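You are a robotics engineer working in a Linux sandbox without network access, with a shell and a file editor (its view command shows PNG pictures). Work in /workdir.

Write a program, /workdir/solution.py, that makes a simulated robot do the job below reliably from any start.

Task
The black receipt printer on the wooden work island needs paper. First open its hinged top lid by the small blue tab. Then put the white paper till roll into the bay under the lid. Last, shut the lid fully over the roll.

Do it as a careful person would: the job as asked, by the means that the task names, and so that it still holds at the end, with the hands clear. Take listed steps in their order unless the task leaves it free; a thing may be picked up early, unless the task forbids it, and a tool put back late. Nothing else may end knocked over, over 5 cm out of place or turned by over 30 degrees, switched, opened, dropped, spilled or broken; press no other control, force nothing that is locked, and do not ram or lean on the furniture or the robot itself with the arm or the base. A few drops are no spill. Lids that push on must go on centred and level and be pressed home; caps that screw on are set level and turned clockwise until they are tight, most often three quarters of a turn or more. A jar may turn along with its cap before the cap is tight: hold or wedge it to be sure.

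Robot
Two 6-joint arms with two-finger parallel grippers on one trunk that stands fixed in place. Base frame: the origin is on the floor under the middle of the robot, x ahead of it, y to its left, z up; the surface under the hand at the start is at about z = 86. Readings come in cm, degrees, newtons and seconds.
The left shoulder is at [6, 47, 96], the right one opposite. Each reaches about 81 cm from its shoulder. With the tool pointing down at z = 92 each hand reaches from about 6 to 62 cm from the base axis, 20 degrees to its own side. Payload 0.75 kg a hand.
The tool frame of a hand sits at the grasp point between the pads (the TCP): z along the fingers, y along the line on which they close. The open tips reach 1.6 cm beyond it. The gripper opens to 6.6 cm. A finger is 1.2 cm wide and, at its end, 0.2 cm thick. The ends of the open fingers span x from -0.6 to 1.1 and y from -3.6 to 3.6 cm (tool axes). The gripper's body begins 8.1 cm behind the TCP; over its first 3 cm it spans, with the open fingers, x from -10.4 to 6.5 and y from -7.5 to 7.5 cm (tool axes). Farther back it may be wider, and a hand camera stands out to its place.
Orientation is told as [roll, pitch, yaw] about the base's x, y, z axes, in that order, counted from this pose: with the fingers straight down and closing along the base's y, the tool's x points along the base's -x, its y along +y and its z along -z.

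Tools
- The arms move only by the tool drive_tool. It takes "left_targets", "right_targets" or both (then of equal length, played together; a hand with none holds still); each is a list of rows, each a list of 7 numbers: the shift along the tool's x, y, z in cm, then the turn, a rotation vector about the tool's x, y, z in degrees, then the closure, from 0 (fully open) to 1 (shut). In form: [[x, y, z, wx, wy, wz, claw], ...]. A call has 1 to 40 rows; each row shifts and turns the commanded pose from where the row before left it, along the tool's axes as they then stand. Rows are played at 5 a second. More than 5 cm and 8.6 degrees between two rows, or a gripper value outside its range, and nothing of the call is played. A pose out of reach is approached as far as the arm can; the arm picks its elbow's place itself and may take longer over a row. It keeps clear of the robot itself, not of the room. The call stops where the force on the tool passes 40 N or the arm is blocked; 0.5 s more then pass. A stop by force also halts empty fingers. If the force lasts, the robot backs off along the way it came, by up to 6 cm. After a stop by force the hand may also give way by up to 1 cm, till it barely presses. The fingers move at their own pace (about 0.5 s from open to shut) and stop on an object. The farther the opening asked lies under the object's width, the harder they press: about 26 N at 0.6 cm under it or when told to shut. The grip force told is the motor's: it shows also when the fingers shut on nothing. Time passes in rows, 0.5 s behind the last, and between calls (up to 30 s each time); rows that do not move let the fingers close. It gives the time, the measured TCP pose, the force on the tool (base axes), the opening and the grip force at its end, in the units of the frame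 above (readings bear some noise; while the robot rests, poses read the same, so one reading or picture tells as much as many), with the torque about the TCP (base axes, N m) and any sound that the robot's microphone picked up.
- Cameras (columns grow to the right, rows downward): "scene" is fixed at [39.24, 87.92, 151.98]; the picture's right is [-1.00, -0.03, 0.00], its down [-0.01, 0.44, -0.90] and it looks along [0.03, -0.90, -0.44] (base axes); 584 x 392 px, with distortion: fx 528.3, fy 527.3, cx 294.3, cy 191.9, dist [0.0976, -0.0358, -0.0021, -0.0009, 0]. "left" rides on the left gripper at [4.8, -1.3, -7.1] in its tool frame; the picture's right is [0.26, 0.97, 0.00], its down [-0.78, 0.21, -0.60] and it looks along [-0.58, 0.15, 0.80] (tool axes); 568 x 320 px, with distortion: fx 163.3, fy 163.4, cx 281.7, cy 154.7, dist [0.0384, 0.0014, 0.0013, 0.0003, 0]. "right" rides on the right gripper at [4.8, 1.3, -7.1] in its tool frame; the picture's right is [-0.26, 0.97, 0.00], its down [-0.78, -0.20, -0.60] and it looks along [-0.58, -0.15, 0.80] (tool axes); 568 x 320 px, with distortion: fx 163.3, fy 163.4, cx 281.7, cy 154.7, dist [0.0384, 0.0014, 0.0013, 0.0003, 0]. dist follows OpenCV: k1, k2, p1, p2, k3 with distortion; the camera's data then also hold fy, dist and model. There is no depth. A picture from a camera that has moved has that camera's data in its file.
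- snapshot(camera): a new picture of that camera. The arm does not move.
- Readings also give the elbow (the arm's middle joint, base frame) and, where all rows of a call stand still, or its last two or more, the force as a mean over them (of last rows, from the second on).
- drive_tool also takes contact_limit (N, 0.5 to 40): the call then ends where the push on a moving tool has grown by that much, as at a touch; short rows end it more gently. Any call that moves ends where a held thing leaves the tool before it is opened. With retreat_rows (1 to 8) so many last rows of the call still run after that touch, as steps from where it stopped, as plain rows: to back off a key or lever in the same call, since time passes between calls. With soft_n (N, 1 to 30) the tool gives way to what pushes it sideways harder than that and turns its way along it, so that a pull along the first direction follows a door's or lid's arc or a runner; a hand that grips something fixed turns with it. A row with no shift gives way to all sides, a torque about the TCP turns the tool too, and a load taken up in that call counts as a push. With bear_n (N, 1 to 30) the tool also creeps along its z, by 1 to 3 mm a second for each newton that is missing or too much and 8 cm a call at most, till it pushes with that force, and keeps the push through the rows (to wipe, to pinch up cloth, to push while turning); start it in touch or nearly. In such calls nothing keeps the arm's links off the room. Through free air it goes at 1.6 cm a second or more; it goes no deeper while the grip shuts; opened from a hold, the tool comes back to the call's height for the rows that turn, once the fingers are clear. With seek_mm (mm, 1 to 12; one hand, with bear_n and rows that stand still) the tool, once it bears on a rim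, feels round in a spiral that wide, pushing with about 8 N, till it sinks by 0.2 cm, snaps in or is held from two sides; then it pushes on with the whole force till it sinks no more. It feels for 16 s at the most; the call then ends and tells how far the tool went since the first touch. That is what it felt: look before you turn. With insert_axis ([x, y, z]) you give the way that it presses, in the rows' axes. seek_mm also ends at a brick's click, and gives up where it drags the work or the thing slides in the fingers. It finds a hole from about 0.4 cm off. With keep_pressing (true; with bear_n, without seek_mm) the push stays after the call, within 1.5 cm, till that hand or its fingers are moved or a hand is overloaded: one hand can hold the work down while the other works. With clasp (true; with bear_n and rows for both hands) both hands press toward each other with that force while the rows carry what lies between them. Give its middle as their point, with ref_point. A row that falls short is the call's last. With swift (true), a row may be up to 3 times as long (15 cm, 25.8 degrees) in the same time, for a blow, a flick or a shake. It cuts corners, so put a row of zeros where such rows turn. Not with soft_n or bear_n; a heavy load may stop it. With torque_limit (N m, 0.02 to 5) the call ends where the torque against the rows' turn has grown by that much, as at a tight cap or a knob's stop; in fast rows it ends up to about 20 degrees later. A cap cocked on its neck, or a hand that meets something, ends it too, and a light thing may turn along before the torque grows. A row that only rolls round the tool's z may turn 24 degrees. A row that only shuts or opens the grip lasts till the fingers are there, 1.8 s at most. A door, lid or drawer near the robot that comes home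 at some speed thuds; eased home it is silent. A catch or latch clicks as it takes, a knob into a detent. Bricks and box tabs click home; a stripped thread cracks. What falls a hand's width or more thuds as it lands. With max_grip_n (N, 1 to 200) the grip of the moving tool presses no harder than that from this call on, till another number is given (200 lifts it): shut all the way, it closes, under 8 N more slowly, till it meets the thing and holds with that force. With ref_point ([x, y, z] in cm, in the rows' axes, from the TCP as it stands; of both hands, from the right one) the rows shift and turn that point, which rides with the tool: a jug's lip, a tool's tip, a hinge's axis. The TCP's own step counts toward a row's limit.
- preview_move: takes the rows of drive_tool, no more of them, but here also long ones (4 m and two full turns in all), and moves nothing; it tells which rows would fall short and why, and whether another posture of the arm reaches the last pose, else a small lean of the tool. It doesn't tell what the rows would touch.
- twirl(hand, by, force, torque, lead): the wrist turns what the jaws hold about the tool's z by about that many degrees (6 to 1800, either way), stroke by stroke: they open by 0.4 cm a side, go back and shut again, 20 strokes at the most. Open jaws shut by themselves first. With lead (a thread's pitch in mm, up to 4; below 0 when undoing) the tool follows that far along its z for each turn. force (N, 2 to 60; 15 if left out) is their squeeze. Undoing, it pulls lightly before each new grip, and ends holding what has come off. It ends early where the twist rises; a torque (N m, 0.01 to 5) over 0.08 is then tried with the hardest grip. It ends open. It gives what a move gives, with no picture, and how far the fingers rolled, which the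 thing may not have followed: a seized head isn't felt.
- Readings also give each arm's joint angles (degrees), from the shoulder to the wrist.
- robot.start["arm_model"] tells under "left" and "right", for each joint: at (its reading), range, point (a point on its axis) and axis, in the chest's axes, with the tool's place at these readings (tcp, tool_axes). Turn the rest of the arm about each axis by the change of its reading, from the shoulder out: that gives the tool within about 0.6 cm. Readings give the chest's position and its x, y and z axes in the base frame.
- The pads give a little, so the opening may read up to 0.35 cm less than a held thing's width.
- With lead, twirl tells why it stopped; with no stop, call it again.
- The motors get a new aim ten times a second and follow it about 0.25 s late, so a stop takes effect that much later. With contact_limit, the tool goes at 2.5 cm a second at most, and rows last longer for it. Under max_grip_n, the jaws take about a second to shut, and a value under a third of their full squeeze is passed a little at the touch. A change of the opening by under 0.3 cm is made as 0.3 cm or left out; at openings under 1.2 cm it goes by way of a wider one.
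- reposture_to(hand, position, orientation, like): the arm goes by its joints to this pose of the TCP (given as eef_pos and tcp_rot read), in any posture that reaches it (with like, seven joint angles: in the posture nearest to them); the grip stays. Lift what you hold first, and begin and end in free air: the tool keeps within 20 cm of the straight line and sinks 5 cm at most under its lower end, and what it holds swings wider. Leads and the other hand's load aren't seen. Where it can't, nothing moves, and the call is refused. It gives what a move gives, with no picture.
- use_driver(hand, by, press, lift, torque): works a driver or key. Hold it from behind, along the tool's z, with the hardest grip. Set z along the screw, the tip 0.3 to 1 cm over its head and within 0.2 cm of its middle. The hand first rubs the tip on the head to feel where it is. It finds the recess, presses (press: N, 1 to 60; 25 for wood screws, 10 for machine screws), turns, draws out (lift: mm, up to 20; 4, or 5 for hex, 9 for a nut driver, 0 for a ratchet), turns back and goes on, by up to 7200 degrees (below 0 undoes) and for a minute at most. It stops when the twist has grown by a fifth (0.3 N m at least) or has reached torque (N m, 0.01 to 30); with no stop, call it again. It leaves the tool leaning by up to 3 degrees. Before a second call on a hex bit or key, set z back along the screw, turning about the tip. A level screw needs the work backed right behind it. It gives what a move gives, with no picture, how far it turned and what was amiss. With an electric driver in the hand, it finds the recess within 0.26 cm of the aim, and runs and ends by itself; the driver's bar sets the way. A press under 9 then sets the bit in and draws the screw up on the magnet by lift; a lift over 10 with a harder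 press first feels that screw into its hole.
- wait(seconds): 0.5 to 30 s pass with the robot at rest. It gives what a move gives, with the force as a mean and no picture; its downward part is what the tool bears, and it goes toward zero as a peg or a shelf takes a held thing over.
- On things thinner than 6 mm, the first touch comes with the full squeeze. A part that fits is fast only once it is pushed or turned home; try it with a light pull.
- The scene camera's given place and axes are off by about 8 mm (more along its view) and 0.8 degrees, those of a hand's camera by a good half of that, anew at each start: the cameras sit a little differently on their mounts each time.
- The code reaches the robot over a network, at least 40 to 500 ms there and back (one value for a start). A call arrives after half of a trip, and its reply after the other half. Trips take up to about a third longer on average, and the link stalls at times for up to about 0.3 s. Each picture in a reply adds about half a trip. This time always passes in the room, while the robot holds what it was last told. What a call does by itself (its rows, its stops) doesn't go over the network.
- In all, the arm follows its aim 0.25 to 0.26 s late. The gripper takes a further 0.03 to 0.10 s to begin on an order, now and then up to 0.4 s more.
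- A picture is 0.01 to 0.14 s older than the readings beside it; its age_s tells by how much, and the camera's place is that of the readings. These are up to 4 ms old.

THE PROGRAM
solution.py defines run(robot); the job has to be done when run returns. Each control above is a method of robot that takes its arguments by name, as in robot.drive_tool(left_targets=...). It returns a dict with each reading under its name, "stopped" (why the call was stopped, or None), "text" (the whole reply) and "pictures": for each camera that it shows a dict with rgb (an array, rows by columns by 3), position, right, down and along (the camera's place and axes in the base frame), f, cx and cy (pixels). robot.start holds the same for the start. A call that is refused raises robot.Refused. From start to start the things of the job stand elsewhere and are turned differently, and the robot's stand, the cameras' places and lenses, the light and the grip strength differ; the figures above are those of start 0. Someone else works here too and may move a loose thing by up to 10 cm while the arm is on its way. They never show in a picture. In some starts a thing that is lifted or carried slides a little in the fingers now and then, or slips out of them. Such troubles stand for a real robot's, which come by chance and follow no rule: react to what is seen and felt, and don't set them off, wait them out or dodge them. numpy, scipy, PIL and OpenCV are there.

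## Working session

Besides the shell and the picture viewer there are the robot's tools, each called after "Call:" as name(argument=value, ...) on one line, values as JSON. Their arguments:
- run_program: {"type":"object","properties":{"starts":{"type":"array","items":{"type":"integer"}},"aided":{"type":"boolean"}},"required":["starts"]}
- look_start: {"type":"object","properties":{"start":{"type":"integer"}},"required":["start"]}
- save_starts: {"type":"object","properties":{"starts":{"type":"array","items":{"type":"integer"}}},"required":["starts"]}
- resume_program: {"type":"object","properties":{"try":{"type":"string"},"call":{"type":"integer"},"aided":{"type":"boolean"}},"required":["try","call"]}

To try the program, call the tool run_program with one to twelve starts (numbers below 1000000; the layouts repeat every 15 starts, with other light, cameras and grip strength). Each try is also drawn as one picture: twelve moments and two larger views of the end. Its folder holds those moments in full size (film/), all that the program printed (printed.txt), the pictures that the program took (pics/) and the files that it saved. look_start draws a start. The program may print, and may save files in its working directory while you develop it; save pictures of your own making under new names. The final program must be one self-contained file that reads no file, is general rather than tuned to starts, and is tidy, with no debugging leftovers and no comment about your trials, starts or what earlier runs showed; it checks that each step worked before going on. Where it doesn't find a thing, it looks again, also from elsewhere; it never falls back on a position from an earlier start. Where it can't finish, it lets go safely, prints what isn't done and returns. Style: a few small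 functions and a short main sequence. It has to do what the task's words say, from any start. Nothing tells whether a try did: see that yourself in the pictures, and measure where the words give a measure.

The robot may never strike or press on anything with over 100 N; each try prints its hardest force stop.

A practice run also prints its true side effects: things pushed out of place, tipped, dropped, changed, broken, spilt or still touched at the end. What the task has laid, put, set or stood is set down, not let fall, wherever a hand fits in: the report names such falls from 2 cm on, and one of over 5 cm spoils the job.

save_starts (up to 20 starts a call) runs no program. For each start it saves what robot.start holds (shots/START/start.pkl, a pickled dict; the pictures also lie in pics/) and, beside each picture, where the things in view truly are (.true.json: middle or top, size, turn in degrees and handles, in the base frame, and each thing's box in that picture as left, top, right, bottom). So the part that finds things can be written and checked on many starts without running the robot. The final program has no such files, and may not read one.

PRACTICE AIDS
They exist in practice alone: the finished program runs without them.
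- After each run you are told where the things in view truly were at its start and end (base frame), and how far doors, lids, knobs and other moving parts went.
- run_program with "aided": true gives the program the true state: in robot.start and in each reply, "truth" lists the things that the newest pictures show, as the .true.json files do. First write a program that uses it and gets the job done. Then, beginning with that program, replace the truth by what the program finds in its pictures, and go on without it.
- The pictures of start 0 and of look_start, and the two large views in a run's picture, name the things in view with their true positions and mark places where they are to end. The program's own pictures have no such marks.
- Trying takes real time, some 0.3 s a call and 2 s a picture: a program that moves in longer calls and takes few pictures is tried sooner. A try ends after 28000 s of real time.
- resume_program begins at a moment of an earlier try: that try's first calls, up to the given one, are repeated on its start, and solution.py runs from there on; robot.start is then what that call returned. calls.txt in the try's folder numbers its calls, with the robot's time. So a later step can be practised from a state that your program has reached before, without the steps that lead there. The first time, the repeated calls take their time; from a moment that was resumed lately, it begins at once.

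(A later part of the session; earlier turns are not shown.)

```bash
cd /workdir && cat build.sh dev/debug.py dev/lg.py dev/sh.py dev/env.py dev/ev.py
```

```text
#!/bin/sh
cd /workdir; cat src/a_base.py src/b_view.py src/c_arm.py src/d_job.py $@ > solution.py; python3 -m py_compile solution.py; rm -rf __pycache__


# ================= development logging =================
import pickle, traceback
np.set_printoptions(precision=2, suppress=True, linewidth=200)
LOG, TXT = [], []
def say(*a): TXT.append(' '.join(map(str, a)))
_drive, _look, _fit, _cal, _run, _home = Arm.drive, Arm.look, fit, Arm.calibrate, run, Arm.go_home
def _truth(r):
    T = {t['name']: t for t in r.get('truth', [])}
    return ' '.join(f"{k.split()[-1]}:{t.get('now', '')}{t.get('centre')}{t.get('tilt', '')}" for k, t in T.items() if k in ('till roll', 'receipt printer lid'))
def _note(self, n, goal, cmd):
    r = self.reply
    extra = [l for l in r['text'].split('\n') if 'out of reach' in l or not l.startswith(('t:', 'left', 'right', 'chest'))]
    say(f"{self.side[0]} t{r['t']:.1f} n{n} goal{goal.round(1)} err{self.tool().place - goal[:3]} F{np.round(self.read('wrist_force'))} o{self.read('opening')} q{np.round(self.read('joint angles'))[3:6]}", extra or '', r['stopped'] or '')
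    LOG.append(dict(kind='drive', side=self.side, goal=goal, cmd=(cmd.place, cmd.axes), r={k: v for k, v in r.items() if k != 'pictures'}))
def drive(self, rows, **o):
    goal = self.goal.copy(); cmd = self.command
    try: _drive(self, rows, **o)
    finally: _note(self, len(rows), goal, cmd)
def go_home(self):
    h = self.at_home(); _home(self)
    if not h: _note(self, 'home', self.goal, self.command)
class _Tap:
    def __init__(s, robot): s.robot = robot
    def __getattr__(s, n): return getattr(s.robot, n)
    def snapshot(s, **k):
        s.shot = s.robot.snapshot(**k); return s.shot
def _n(): return len([l for l in LOG if l['kind'] == 'look'])
def look(self):
    v = _look(self)
    t = self.tool()
    say(f"  look {self.side} #{_n()} lens{self.lens_shift} {self.finger_score:.2f}", _truth(self.robot.shot))
    LOG.append(dict(kind='look', side=self.side, place=v.place, axes=v.axes, hidden=np.packbits(v.hidden), tool=(t.place, t.axes), r=self.robot.shot))
    return v
def fit(view, outline, guess, spread, *a, **k):
    t = _fit(view, outline, guess, spread, *a, **k)
    if outline is not finger_outline:
        if t.score > .4: say(f"    fit {outline.__name__[:4]} {t.score:.2f} at{t.place} d{t.place - guess.place} r{turn_vector(t.axes @ guess.axes.T).round(1)} lid {t.lid:.1f}")
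        LOG.append(dict(kind='fit', what=outline.__name__, cam=(view.place, view.axes), guess=vars(guess).copy(), thing=vars(t).copy(), spread=spread))
    return t
def calibrate(self, view, seen, known):
    s = self.shift
    _cal(self, view, seen, known)
    say(f"    cal {self.side} skew{self.skew.round(1)} shift{self.shift} change{self.shift - s}")
def scene(self):
    r = self.robot.snapshot(camera="scene")
    say(f'  scene #{_n()}', _truth(r))
    v = View(r["pictures"]["scene"])
    LOG.append(dict(kind='look', side='scene', place=v.place, axes=v.axes, hidden=np.packbits(v.hidden), r=r))
    return v
Arm.drive, Arm.look, Arm.calibrate, Arm.go_home, Job.scene = drive, look, calibrate, go_home, scene
def _init(self, *a):
    Exception.__init__(self, *a); say('!!! FAILED', *a)
Failed.__init__ = _init
def run(robot):
    try:
        _run(_Tap(robot))
    finally:
        pickle.dump(LOG, open('log.pkl', 'wb'))
        open('log.txt', 'w').write('\n'.join(TXT) + '\n')
"""Condensed log: lg.py run t0 t1"""
import sys,glob,re
t0,t1=(float(x) for x in (sys.argv[2:4]+['0','1e9'][len(sys.argv[2:4]):])); t=0; fits=[]
def flush():
    if fits and t0<=t<=t1: print(max(fits,key=lambda l:float(l.split()[2])).rstrip()[:150],f'({len(fits)})')
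    fits.clear()
for l in open(glob.glob(f'/workdir/runs/{sys.argv[1]}')[0]+'/log.txt'):
    m=re.match(r'[lr] t([\d.]+)',l)
    if l.startswith('    fit'): fits.append(l); continue
    flush()
    if m: t=float(m[1])
    if t0<=t<=t1: print(re.sub(r' +',' ',re.sub(r'lens\[.*?\] [\d.]+','',l)).rstrip()[:170])
flush()
"""sh.py run:i,j,... [run:...]  overlays of logged looks"""
import sys; sys.path.insert(0,'/workdir/dev')
from env import *
ims=[]; s=float(os.environ.get('S',1.5))
for a in sys.argv[1:]:
    run,idx=a.split(':'); V=looks(run)
    for i in map(int,idx.split(',')):
        v=V[i]; it=[]
        for w in {f[0] for f in v.fits}:
            f=max((f for f in v.fits if f[0]==w),key=lambda f:f[2].score); it.append((globals()[w],f[1] if f[2].score<.45 and 0 else f[2]))
            print(run,i,w,[round(float(g[2].score),2) for g in v.fits if g[0]==w][:12])
        ims.append(overlay(v,it,s=s))
sheet(ims,int(os.environ.get('C',2)))
import sys,time,json,pickle,glob; sys.path.insert(0,'/workdir/dev')
from PIL import Image
import os
exec(''.join(open(f'/workdir/{os.environ.get("SRC","src")}/{f}.py').read() for f in ('a_base','b_view','c_arm')))
np.set_printoptions(precision=2, suppress=True, linewidth=200)
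def logs(run): return pickle.load(open(glob.glob(f'/workdir/runs/{run}*')[0]+'/log.pkl','rb'))
def looks(run):
    out=[]
    for l in logs(run):
        if l['kind']=='look':
            pic=l['r']['pictures'][l['side']]
            v=View(pic); v.place,v.axes=l['place'],l['axes']; v.hidden=np.unpackbits(l['hidden'])[:v.hidden.size].reshape(v.hidden.shape)
            v.raw=pic['rgb']; v.side=l['side']; v.fits=[]; v.tool=l.get('tool') and Thing(*l['tool']); v.truth={t['name']:t for t in l['r'].get('truth',[])}; out.append(v)
        elif l['kind']=='fit' and out: 
            v=out[-1]; g,t=Thing(**l['guess']),Thing(**l['thing'])
            if 'cam' in l:
                a,b=Thing(l['cam'][0],l['cam'][1].T),Thing(v.place,v.axes.T)
                g,t=(replace(u,**{k:x for k,x in vars(b.carries(a.holds(u))).items() if k in('place','axes')}) for u in (g,t))
            v.fits.append((l['what'],g,t))
    return out
def overlay(v,items,s=2,base=None):
    im=cv2.resize((255*(v.raw/255)**.65).astype(np.uint8) if base is None else base,None,fx=s,fy=s,interpolation=cv2.INTER_CUBIC)
    for outline,t in items:
        rows=turned_outline(outline(t.local(v.place),t.lid),t.axes); rows[:,:3]+=t.place
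        if not len(rows): continue
        px=v.pixels(rows[:,:3])[v.shows(rows[:,:3])]
        miss,st,_=match(v,outline,t,t.place,3)
        if len(miss)!=len(px): miss=st=np.zeros(len(px))
        for u,m,g in zip(px,miss,st):
            cv2.circle(im,tuple(np.int32(((u+.5)*s-.5)*16)),22,(0,255,0) if abs(m)<1.5 and g>15 else (255,0,0) if g>15 else (255,0,255),-1,cv2.LINE_AA,4)
    return im
def sheet(ims,cols=2,out='/workdir/tmp/m.png'):
    h=max(i.shape[0] for i in ims); w=max(i.shape[1] for i in ims); rows=-(-len(ims)//cols)
    S=np.zeros((h*rows,w*cols,3),np.uint8)
    for k,i in enumerate(ims): S[h*(k//cols):h*(k//cols)+i.shape[0],w*(k%cols):w*(k%cols)+i.shape[1]]=i
    Image.fromarray(S).save(out)
class Fake:
    def __init__(s): s.start=pickle.load(open('/workdir/shots/1/start.pkl','rb'))
"""Convergence and scores of the fits on logged looks.  usage: ev.py SRC runs..."""
import sys; sys.path.insert(0,'/workdir/dev')
from env import *
src=os.environ.get('SRC','src')
rng=np.random.default_rng(0); res={}
for run in sys.argv[1:]:
    for i,v in enumerate(looks(run)):
        if not v.fits or v.side=='scene': continue
        for what in {f[0] for f in v.fits}:
            t=max((f[2] for f in v.fits if f[0]==what),key=lambda t:t.score)
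            if t.score<.55: continue
            o=globals()[what]; roll=what[0]=='r'
            piv=t.place if roll else v.tool.place
            sp=[2,2,.7,0,0,0,0] if roll else [1.5]*3+[3]*3+[3]
            ref=fit(v,o,t,sp,piv); errs=[];sc=[]
            for k in range(6):
                d=rng.normal(size=7)*([.6,.6,.3,0,0,0,0] if roll else [.7]*3+[1.5]*3+[1])
                u=fit(v,o,ref.moved(d,piv),sp,piv)
                errs.append(np.linalg.norm(u.at(ref.local(piv))-piv)); sc.append(u.score)
            res.setdefault(what,[]).append((ref.score,errs,sc,f'{run}#{i}'))
for what,R in res.items():
    s=np.array([r[0] for r in R]); e=np.array([r[1] for r in R]); sc=np.array([r[2] for r in R])
    print(src,what,len(R),'score pct',np.percentile(s,[0,10,50,90]),'err pct',np.percentile(e,[50,75,90,97]),'scores of off>1:',np.sort(sc[e>1])[::-1][:8], 'worst',[r[3] for r in sorted(R,key=lambda r:r[0])[:3]])
    if os.environ.get('V') and what[0]=='p':
        for r in R: print('  ',r[3],round(r[0],2),np.array(r[1]),np.array(r[2]))
```

```bash
cd /workdir && cat runs/016_start12/printed.txt | head -30; python3 dev/lg.py 016_start12 0 200 | head -120
```

```text
load_roll: the roll is not where it was
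load_roll: the roll is not where it was
load_roll: the roll is not where it was
load_roll: the roll is not where it was
load_roll: the roll is not where it was
load_roll: the roll is not where it was
load_roll: the roll is not where it was
load_roll: the roll is not where it was
Not done: the roll is not in the bay, and the lid is not shut.
 scene #0 lid:-0.0[62.6, 10.9, 95.5] roll:[53.5, -22.0, 88.8]0
    fit prin 0.85 at[69.99 10.59 94.54] d[-0.16  1.42 -0.86] r[-0.4 -0.1  0.2] lid -0.3 (1)
r t6.5 n27 goal[ 48. 6.5 104.5 0. 41.5 0. ] err[ 0.14 0.1 -0.12] F[-16. -22. -7.] o6.6 q[29. -1. 63.]
 look right #1 lid:-0.0[62.6, 10.9, 95.5] roll:[53.5, -22.0, 88.8]0
    fit prin 0.84 at[70.68 10.   94.09] d[ 2.13 -0.06  2.82] r[ 2.9 -4.7 -3.5] lid 0.1 (12)
 cal right skew[ 2. -1.5 -2.4] shift[-0.64 -0.62 0.1 ] change[-0.64 -0.62 0.1 ]
r t9.6 nhome goal[ 29.4 -47.6 116.1 0. 0. 0. ] err[ 0.65 0.12 -0.51] F[12. 1. 7.] o6.6 q[ 90. 0. 109.]
l t13.9 n18 goal[ 48. 14.5 104.5 0. 20. 0. ] err[-0.02 -0.02 -0.12] F[-14. 12. -6.] o6.6 q[66. -0. 74.]
 look left #2 lid:-0.0[62.6, 10.9, 95.5] roll:[53.5, -22.0, 88.8]0
    fit prin 0.81 at[70.67 11.52 94.99] d[0.67 0.93 0.45] r[ 0.6 -1.6  0.3] lid 1.3 (9)
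 cal left skew[-1.5 0.8 0.3] shift[-0.39 -0.7 0.13] change[-0.39 -0.7 0.13]
l t20.5 n26 goal[ 49.6 18.5 99.1 -20. 80. -90. ] err[-0.07 0.03 -0.16] F[-12. 4. 4.] o6.6 q[121. -49. -44.]
 look left #3 lid:-0.0[62.6, 10.9, 95.5] roll:[53.5, -22.0, 88.8]0
    fit prin 0.83 at[69.96  9.45 94.23] d[-0.03 -1.15 -0.31] r[ 0.7  0.1 -0.2] lid 0.1 (14)
 cal left skew[-2.1 0.4 0.4] shift[-0.4 0.43 0.3 ] change[-0.01 1.13 0.17]
r t29.0 n34 goal[44.8 6.6 91.8 0. 32. 90. ] err[-0.2 -0.2 -0.46] F[2. 4. 6.] o0.0 q[43. -2. 57.]
r t31.1 n7 goal[44.8 6.6 86.6 0. 32. 90. ] err[-0.13 0.49 2.42] F[ 1. 5. 22.] o0.0 q[48. -2. 49.]
l t32.5 n4 goal[ 50.9 16.5 96.6 -20. 80. -90. ] err[-0.01 0.15 -0.24] F[-12. 5. 6.] o6.6 q[115. -49. -45.]
l t34.7 n8 goal[ 53.8 11.2 96.6 -20. 80. -90. ] err[-0.08 -0.07 0.2 ] F[-14. 8. 3.] o6.6 q[101. -52. -40.]
l t39.8 n22 goal[ 54.4 11.8 103.3 -20. 93.4 -90. ] err[-0.01 -0.17 -0.24] F[-15. 6. 4.] o6.6 q[101. -44. -49.]
l t45.4 n25 goal[ 68.5 11.7 113.5 -8. 97. -90. ] err[-0.18 -0.4 0.02] F[-20. 13. -1.] o6.59 q[ 61. -36. -20.]
l t47.3 n6 goal[ 58.8 18.6 113.8 0. 90. -90. ] err[ 0.02 -0.2 -0.13] F[16. -7. -2.] o6.6 q[ 98. -2. -20.]
r t49.9 n10 goal[ 44.7 6.5 102.7 0. 37.5 90. ] err[-0.12 -0.1 -1.45] F[-12. -18. -5.] o0.0 q[32. -2. 66.]
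r t51.5 n3 goal[ 44.7 6.5 102.7 0. 37.5 90. ] err[-0.02 0.07 -0.78] F[-13. -18. -6.] o6.6 q[31. -2. 66.]
r t53.6 nhome goal[ 29.4 -47.6 116.1 0. 0. 0. ] err[ 0.6 0.1 -0.53] F[12. 1. 7.] o6.6 q[ 90. -0. 108.]
l t56.9 nhome goal[ 29.6 47.4 116.3 0. 0. 0. ] err[ 0.46 -0.02 -0.93] F[ 4. -2. -5.] o6.6 q[ 91. -0. 108.]
 scene #4 lid:93.0[70.9, 10.7, 103.2] roll:[53.5, -22.0, 88.8]0
    fit prin 0.81 at[70.02 10.5  94.54] d[ 0.03 -0.09 -0.  ] r[-0.  -0.  -1.7] lid 92.4 (1)
 scene #5 lid:93.0[70.9, 10.7, 103.2] roll:[53.5, -22.0, 88.8]0
    fit prin 0.81 at[70.02 10.5  94.54] d[ 0. -0. -0.] r[-0. -0. -0.] lid 92.3 (13)
r t62.7 n14 goal[ 45.2 -26.6 102.5 0. 24. 0. ] err[-0.17 -0.06 -0.52] F[-11. -8. -1.] o6.6 q[96. -2. 59.]
 look right #6 lid:93.0[70.9, 10.7, 103.2] roll:[53.5, -22.0, 88.8]0
    fit roll 0.75 at[ 52.73 -22.72  88.86] d[-0.47 -0.22  0.86] r[ 0. -0.  0.] lid 0.0 (6)
r t64.9 n4 goal[ 49.3 -24.5 100.3 0. 20. 0. ] err[-0.1 -0.04 -0.56] F[-15. -7. -6.] o6.6 q[84. -3. 63.]
 look right #7 lid:93.0[70.9, 10.7, 103.2] roll:[53.5, -22.0, 88.8]0
    fit roll 0.69 at[ 52.68 -22.75  88.94] d[-0.05 -0.03  0.08] r[ 0. -0.  0.] lid 0.0 (4)
r t66.9 n4 goal[ 49.3 -24.5 95.4 0. 20. 0. ] err[-0.08 -0.03 -0.28] F[2. 3. 7.] o6.6 q[89. -3. 56.]
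 look right #8 lid:93.0[70.9, 10.7, 103.2] roll:[47.5, -21.4, 88.9]0
    fit roll 0.63 at[ 47.5  -22.24  88.98] d[ 1.21 -0.94  0.99] r[ 0. -0.  0.] lid 0.0 (3)
!!! FAILED the roll is not where it was
r t70.5 n9 goal[ 47.2 -25.6 102. 0. 20. 0. ] err[ 0.39 0.25 -0.1 ] F[ 2. 2. -8.] o6.6 q[86. -2. 65.]
r t71.5 n2 goal[ 47.2 -25.6 106. 0. 20. 0. ] err[ 0.34 0.22 -0.1 ] F[ 2. 1. -8.] o6.6 q[79. -2. 72.]
r t72.7 n3 goal[ 47.2 -25.6 106. 0. 20. 0. ] err[0.35 0.27 0.18] F[ 1. -1. -8.] o6.6 q[78. -2. 72.]
r t74.2 nhome goal[ 29.4 -47.6 116.1 0. 0. 0. ] err[ 0.61 0.04 -0.52] F[13. 2. 8.] o6.6 q[ 91. -0. 108.]
 scene #9 lid:93.0[70.9, 10.7, 103.2] roll:[44.5, -21.0, 88.8]0
    fit roll 0.87 at[ 44.07 -21.32  88.15] d[-0.02  0.04  0.16] r[0. 0. 0.] lid 0.0 (2)
r t77.9 n14 goal[ 36.6 -26.4 102.5 0. 24. 0. ] err[-0.14 -0.36 -0.35] F[ 2. -0. 7.] o6.6 q[111. -2. 58.]
 look right #10 lid:93.0[70.9, 10.7, 103.2] roll:[44.5, -21.0, 88.8]0
    fit prin 0.84 at[70.05 10.2  95.44] d[-0.21  0.07 -0.25] r[ 0.3  0.2 -0.1] lid 93.2 (4)
 cal right skew[ 1.7 -1.6 -2.5] shift[-0.62 -0.35 -0.76] change[ 0.01 0.27 -0.86]
    fit roll 0.77 at[28.32 -7.64 88.87] d[-0.33 -1.66  0.88] r[-0.  -0.  -1.4] lid 0.0 (24)
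r t81.2 nhome goal[ 29.4 -47.3 115.2 0. 0. 0. ] err[ 0.44 0.04 -1.01] F[ 2. 1. -8.] o6.6 q[ 92. -0. 108.]
l t86.8 n25 goal[ 28.4 -3.5 101.4 -23.8 30.5 0. ] err[ 0.05 0.35 -0.69] F[-8. 17. -4.] o6.6 q[75. 14. 57.]
 look left #11 lid:93.0[70.9, 10.7, 103.2] roll:[44.5, -21.0, 88.8]0
    fit roll 0.66 at[26.05 -9.74 93.05] d[-0.03  3.07  5.05] r[-0.   0.  33.7] lid 0.0 (16)
l t88.8 n2 goal[ 25.8 -5.6 100.6 -16. 30.5 0. ] err[-0.14 -0.36 -0.04] F[-7. 18. -3.] o6.6 q[72. 9. 55.]
 look left #12 lid:93.0[70.9, 10.7, 103.2] roll:[44.5, -21.0, 88.8]0
    fit roll 0.60 at[22.97 -8.9  86.58] d[ 0.85 -0.51 -1.42] r[  0.   -0.  -25.2] lid 0.0 (30)
!!! FAILED the roll is not where it was
l t92.7 n10 goal[ 25.5 -2.1 106.7 -16. 30.5 0. ] err[ 0.07 -0.19 -0.21] F[ 2. -5. -4.] o6.6 q[74. 9. 62.]
l t93.5 n1 goal[ 25.5 -2.1 106.7 -16. 30.5 0. ] err[ 0.06 -0.18 -0.12] F[ 2. -6. -5.] o6.6 q[74. 9. 62.]
l t94.7 n3 goal[ 25.5 -2.1 106.7 -16. 30.5 0. ] err[ 0.08 -0.19 -0.07] F[ 2. -5. -4.] o6.6 q[74. 9. 62.]
l t96.8 nhome goal[ 29.6 47.4 116.3 0. 0. 0. ] err[ 0.65 -0.12 -0.51] F[11. -2. 9.] o6.6 q[ 90. 0. 108.]
 scene #13 lid:93.0[70.9, 10.7, 103.2] roll:[44.5, -21.0, 88.8]0
    fit roll 0.87 at[ 44.07 -21.4   88.25] d[-0.02 -0.04  0.26] r[0. 0. 0.] lid 0.0 (2)
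r t100.5 n14 goal[ 36.6 -26.4 102.5 0. 24. 0. ] err[-0.39 -0.17 -0.42] F[ 1. -0. 6.] o6.6 q[111. -2. 59.]
 look right #14 lid:93.0[70.9, 10.7, 103.2] roll:[44.5, -21.0, 88.8]0
    fit prin 0.80 at[69.96 10.58 94.51] d[ 4.52 -4.64 -2.26] r[-3.3 -0.7 -5.2] lid 92.3 (5)
 cal right skew[ 1.2 -1.4 -1.6] shift[-1.06 0.07 -0.54] change[-0.44 0.42 0.22]
    fit roll 0.69 at[27.95 -6.99 89.47] d[-0.47 -1.06  1.48] r[-0.  -0.  -3.1] lid 0.0 (16)
r t103.5 nhome goal[ 28.9 -46.9 115.5 0. 0. 0. ] err[ 0.43 0.17 -0.97] F[ 2. 2. -7.] o6.6 q[ 91. -0. 108.]
l t108.9 n24 goal[ 28.1 -2.9 102. -25.4 30.5 0. ] err[ 0.02 0.28 -0.2 ] F[-8. 15. -3.] o6.6 q[75. 15. 59.]
 look left #15 lid:93.0[70.9, 10.7, 103.2] roll:[44.5, -21.0, 88.8]0
    fit roll 0.75 at[25.33 -4.26 89.8 ] d[0.36 1.86 1.8 ] r[  0.   -0.  -25.6] lid 0.0 (31)
l t111.7 n5 goal[ 25. -0.1 97.3 -16.5 30.5 0. ] err[-0.2 -0.02 -0.68] F[ 9. -17. 1.] o6.6 q[93. 12. 44.]
 look left #16 lid:93.0[70.9, 10.7, 103.2] roll:[44.5, -21.0, 88.8]0
    fit roll 0.55 at[22.57 -0.67 86.18] d[ 0.35 -0.74 -1.81] r[ 0.  -0.  -2.7] lid 0.0 (13)
!!! FAILED the roll is not where it was
l t115.3 n8 goal[ 24.8 3.3 103.5 -16.5 30.5 0. ] err[ 0.37 -0.42 0.44] F[ 1. 0. -10.] o6.6 q[92. 11. 52.]
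l t116.3 n2 goal[ 24.8 3.3 106. -16.5 30.5 0. ] err[ 0.4 -0.35 0.46] F[ 0. -1. -10.] o6.6 q[88. 10. 57.]
l t117.5 n3 goal[ 24.8 3.3 106. -16.5 30.5 0. ] err[ 0.39 -0.39 0.59] F[ 1. -2. -9.] o6.6 q[88. 10. 57.]
l t119.5 nhome goal[ 29.6 47.4 116.3 0. 0. 0. ] err[ 0.63 -0.15 -0.59] F[12. -1. 8.] o6.6 q[ 91. 0. 108.]
 scene #17 lid:93.0[70.9, 10.7, 103.2] roll:[44.5, -21.0, 88.8]0
    fit roll 0.87 at[ 44.06 -21.36  88.21] d[-0.03 -0.    0.22] r[0. 0. 0.] lid 0.0 (2)
r t123.2 n14 goal[ 36.5 -26.3 102.5 0. 24. 0. ] err[-0.24 -0.34 -0.24] F[-0. 0. 6.] o6.6 q[110. -2. 58.]
 look right #18 lid:93.0[70.9, 10.7, 103.2] roll:[44.5, -21.0, 88.8]0
    fit prin 0.79 at[69.85 10.51 94.37] d[-0.17  0.02 -0.17] r[-0.4 -0.1  0.2] lid 92.7 (4)
 cal right skew[ 1.5 -1.5 -1.5] shift[-0.98 0.09 -0.58] change[ 0.08 0.02 -0.05]
    fit roll 0.68 at[28.29 -7.16 89.38] d[-0.57 -1.45  1.38] r[-0. -0. -1.] lid 0.0 (22)
r t126.4 nhome goal[ 29. -46.9 115.4 0. 0. 0. ] err[ 0.43 0.04 -0.95] F[ 2. 1. -8.] o6.6 q[ 91. -0. 109.]
l t131.8 n24 goal[ 28.3 -3. 101.9 -23.6 30.5 0. ] err[-0.05 0.29 0.03] F[-9. 16. -4.] o6.6 q[75. 14. 58.]
 look left #19 lid:93.0[70.9, 10.7, 103.2] roll:[44.5, -21.0, 88.8]0
    fit roll 0.66 at[25.84 -9.37 94.05] d[0.38 6.17 6.06] r[-0.   0.   1.7] lid 0.0 (22)
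l t133.8 n2 goal[ 25.7 -5.2 101.6 -17.9 30.5 0. ] err[-0.14 -0.08 0.02] F[-8. 17. -4.] o6.6 q[73. 10. 57.]
 look left #20 lid:93.0[70.9, 10.7, 103.2] roll:[44.5, -21.0, 88.8]0
    fit roll 0.62 at[23.13 -8.43 87.32] d[ 0.33 -0.86 -0.68] r[  0.   -0.  -24.5] lid 0.0 (34)
!!! FAILED the roll is not where it was
l t137.4 n9 goal[ 25.6 -1.8 107.7 -17.9 30.5 0. ] err[ 0.11 -0.35 0.39] F[ -0. -1. -10.] o6.6 q[72. 10. 64.]
l t138.3 n1 goal[ 25.6 -1.8 107.7 -17.9 30.5 0. ] err[ 0.13 -0.33 0.46] F[-0. 0. -8.] o6.6 q[72. 10. 64.]
l t139.5 n3 goal[ 25.6 -1.8 107.7 -17.9 30.5 0. ] err[ 0.16 -0.31 0.55] F[ 1. -2. -8.] o6.6 q[72. 10. 64.]
l t141.6 nhome goal[ 29.6 47.4 116.3 0. 0. 0. ] err[ 0.63 -0.1 -0.57] F[12. 0. 8.] o6.6 q[ 91. 0. 108.]
 scene #21 lid:93.0[70.9, 10.7, 103.2] roll:[44.5, -21.0, 88.8]0
    fit roll 0.85 at[ 44.07 -21.38  88.23] d[-0.01 -0.02  0.23] r[0. 0. 0.] lid 0.0 (2)
r t145.2 n14 goal[ 36.5 -26.3 102.5 0. 24. 0. ] err[-0.08 -0.21 -0.35] F[ 1. -0. 7.] o6.6 q[110. -2. 59.]
 look right #22 lid:93.0[70.9, 10.7, 103.2] roll:[44.5, -21.0, 88.8]0
    fit prin 0.85 at[70.16 10.58 94.71] d[0.14 0.08 0.16] r[ 0.2  0.  -0.1] lid 93.1 (4)
 cal right skew[ 1.4 -1.5 -1.5] shift[-1.07 -0.03 -0.67] change[-0.09 -0.12 -0.08]
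    fit roll 0.74 at[28.22 -7.6  89.5 ] d[-0.52 -2.57  1.5 ] r[-0.  -0.  -0.6] lid 0.0 (20)
r t148.5 nhome goal[ 28.9 -47. 115.3 0. 0. 0. ] err[ 0.4 0.04 -0.97] F[ 3. 1. -8.] o6.6 q[ 92. -0. 108.]
l t154.1 n25 goal[ 28.2 -3.5 102. -22.9 30.5 0. ] err[ 0.05 -0.01 -0.2 ] F[-9. 18. -4.] o6.6 q[73. 13. 58.]
 look left #23 lid:93.0[70.9, 10.7, 103.2] roll:[44.5, -21.0, 88.8]0
    fit roll 0.65 at[ 25.8  -10.03  93.97] d[0.14 4.24 5.98] r[-0.   0.   2.2] lid 0.0 (15)
l t155.9 n2 goal[ 25.6 -5.9 101.5 -17.2 30.5 0. ] err[-0.05 -0.06 -0.08] F[-7. 18. -4.] o6.6 q[72. 10. 56.]
 look left #24 lid:93.0[70.9, 10.7, 103.2] roll:[44.5, -21.0, 88.8]0
    fit roll 0.58 at[ 24.   -14.94  91.33] d[0.74 0.88 3.33] r[ 0.   0.  37.2] lid 0.0 (20)
!!! FAILED the roll is not where it was
l t159.6 n11 goal[ 25.4 -2.4 107.6 -17.2 30.5 0. ] err[ 0.16 -0.16 0.27] F[-0. 0. -9.] o6.6 q[71. 10. 63.]
l t160.4 n1 goal[ 25.4 -2.4 107.6 -17.2 30.5 0. ] err[ 0.18 -0.15 0.32] F[-0. -1. -8.] o6.6 q[71. 10. 64.]
l t161.7 n3 goal[ 25.4 -2.4 107.6 -17.2 30.5 0. ] err[ 0.17 -0.15 0.39] F[ 0. -3. -7.] o6.6 q[71. 10. 64.]
l t163.7 nhome goal[ 29.6 47.4 116.3 0. 0. 0. ] err[ 0.59 -0.13 -0.5 ] F[12. -0. 8.] o6.6 q[ 90. -0. 108.]
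```

```bash
cd /workdir && python3 dev/sh.py 016_start12:6,10,11,12,14,8
```

```text
016_start12 6 roll_outline [0.75, 0.44, 0.44, 0.26, 0.43, 0.44, 0.44]
016_start12 6 printer_outline [0.0, 0.0, 0.0, 0.28, 0.0]
016_start12 10 roll_outline [0.66, 0.28, 0.48, 0.41, 0.24, 0.37, 0.44, 0.45, 0.45, 0.4, 0.37, 0.33]
016_start12 10 printer_outline [0.82, 0.84, 0.82, 0.24, 0.31, 0.29, 0.15, 0.84]
016_start12 11 roll_outline [0.2, 0.44, 0.49, 0.46, 0.25, 0.47, 0.61, 0.42, 0.44, 0.37, 0.44, 0.66]
016_start12 12 roll_outline [0.38, 0.49, 0.49, 0.52, 0.45, 0.39, 0.2, 0.0, 0.53, 0.36, 0.53, 0.51]
016_start12 14 roll_outline [0.64, 0.49, 0.53, 0.43, 0.42, 0.42, 0.42, 0.34, 0.37, 0.38, 0.69, 0.67]
016_start12 14 printer_outline [0.79, 0.79, 0.79, 0.24, 0.29, 0.29, 0.8, 0.79]
016_start12 8 roll_outline [0.08, 0.63, 0.63, 0.08, 0.15, 0.63, 0.05, 0.3, 0.26, 0.16, 0.2, 0.15]
```

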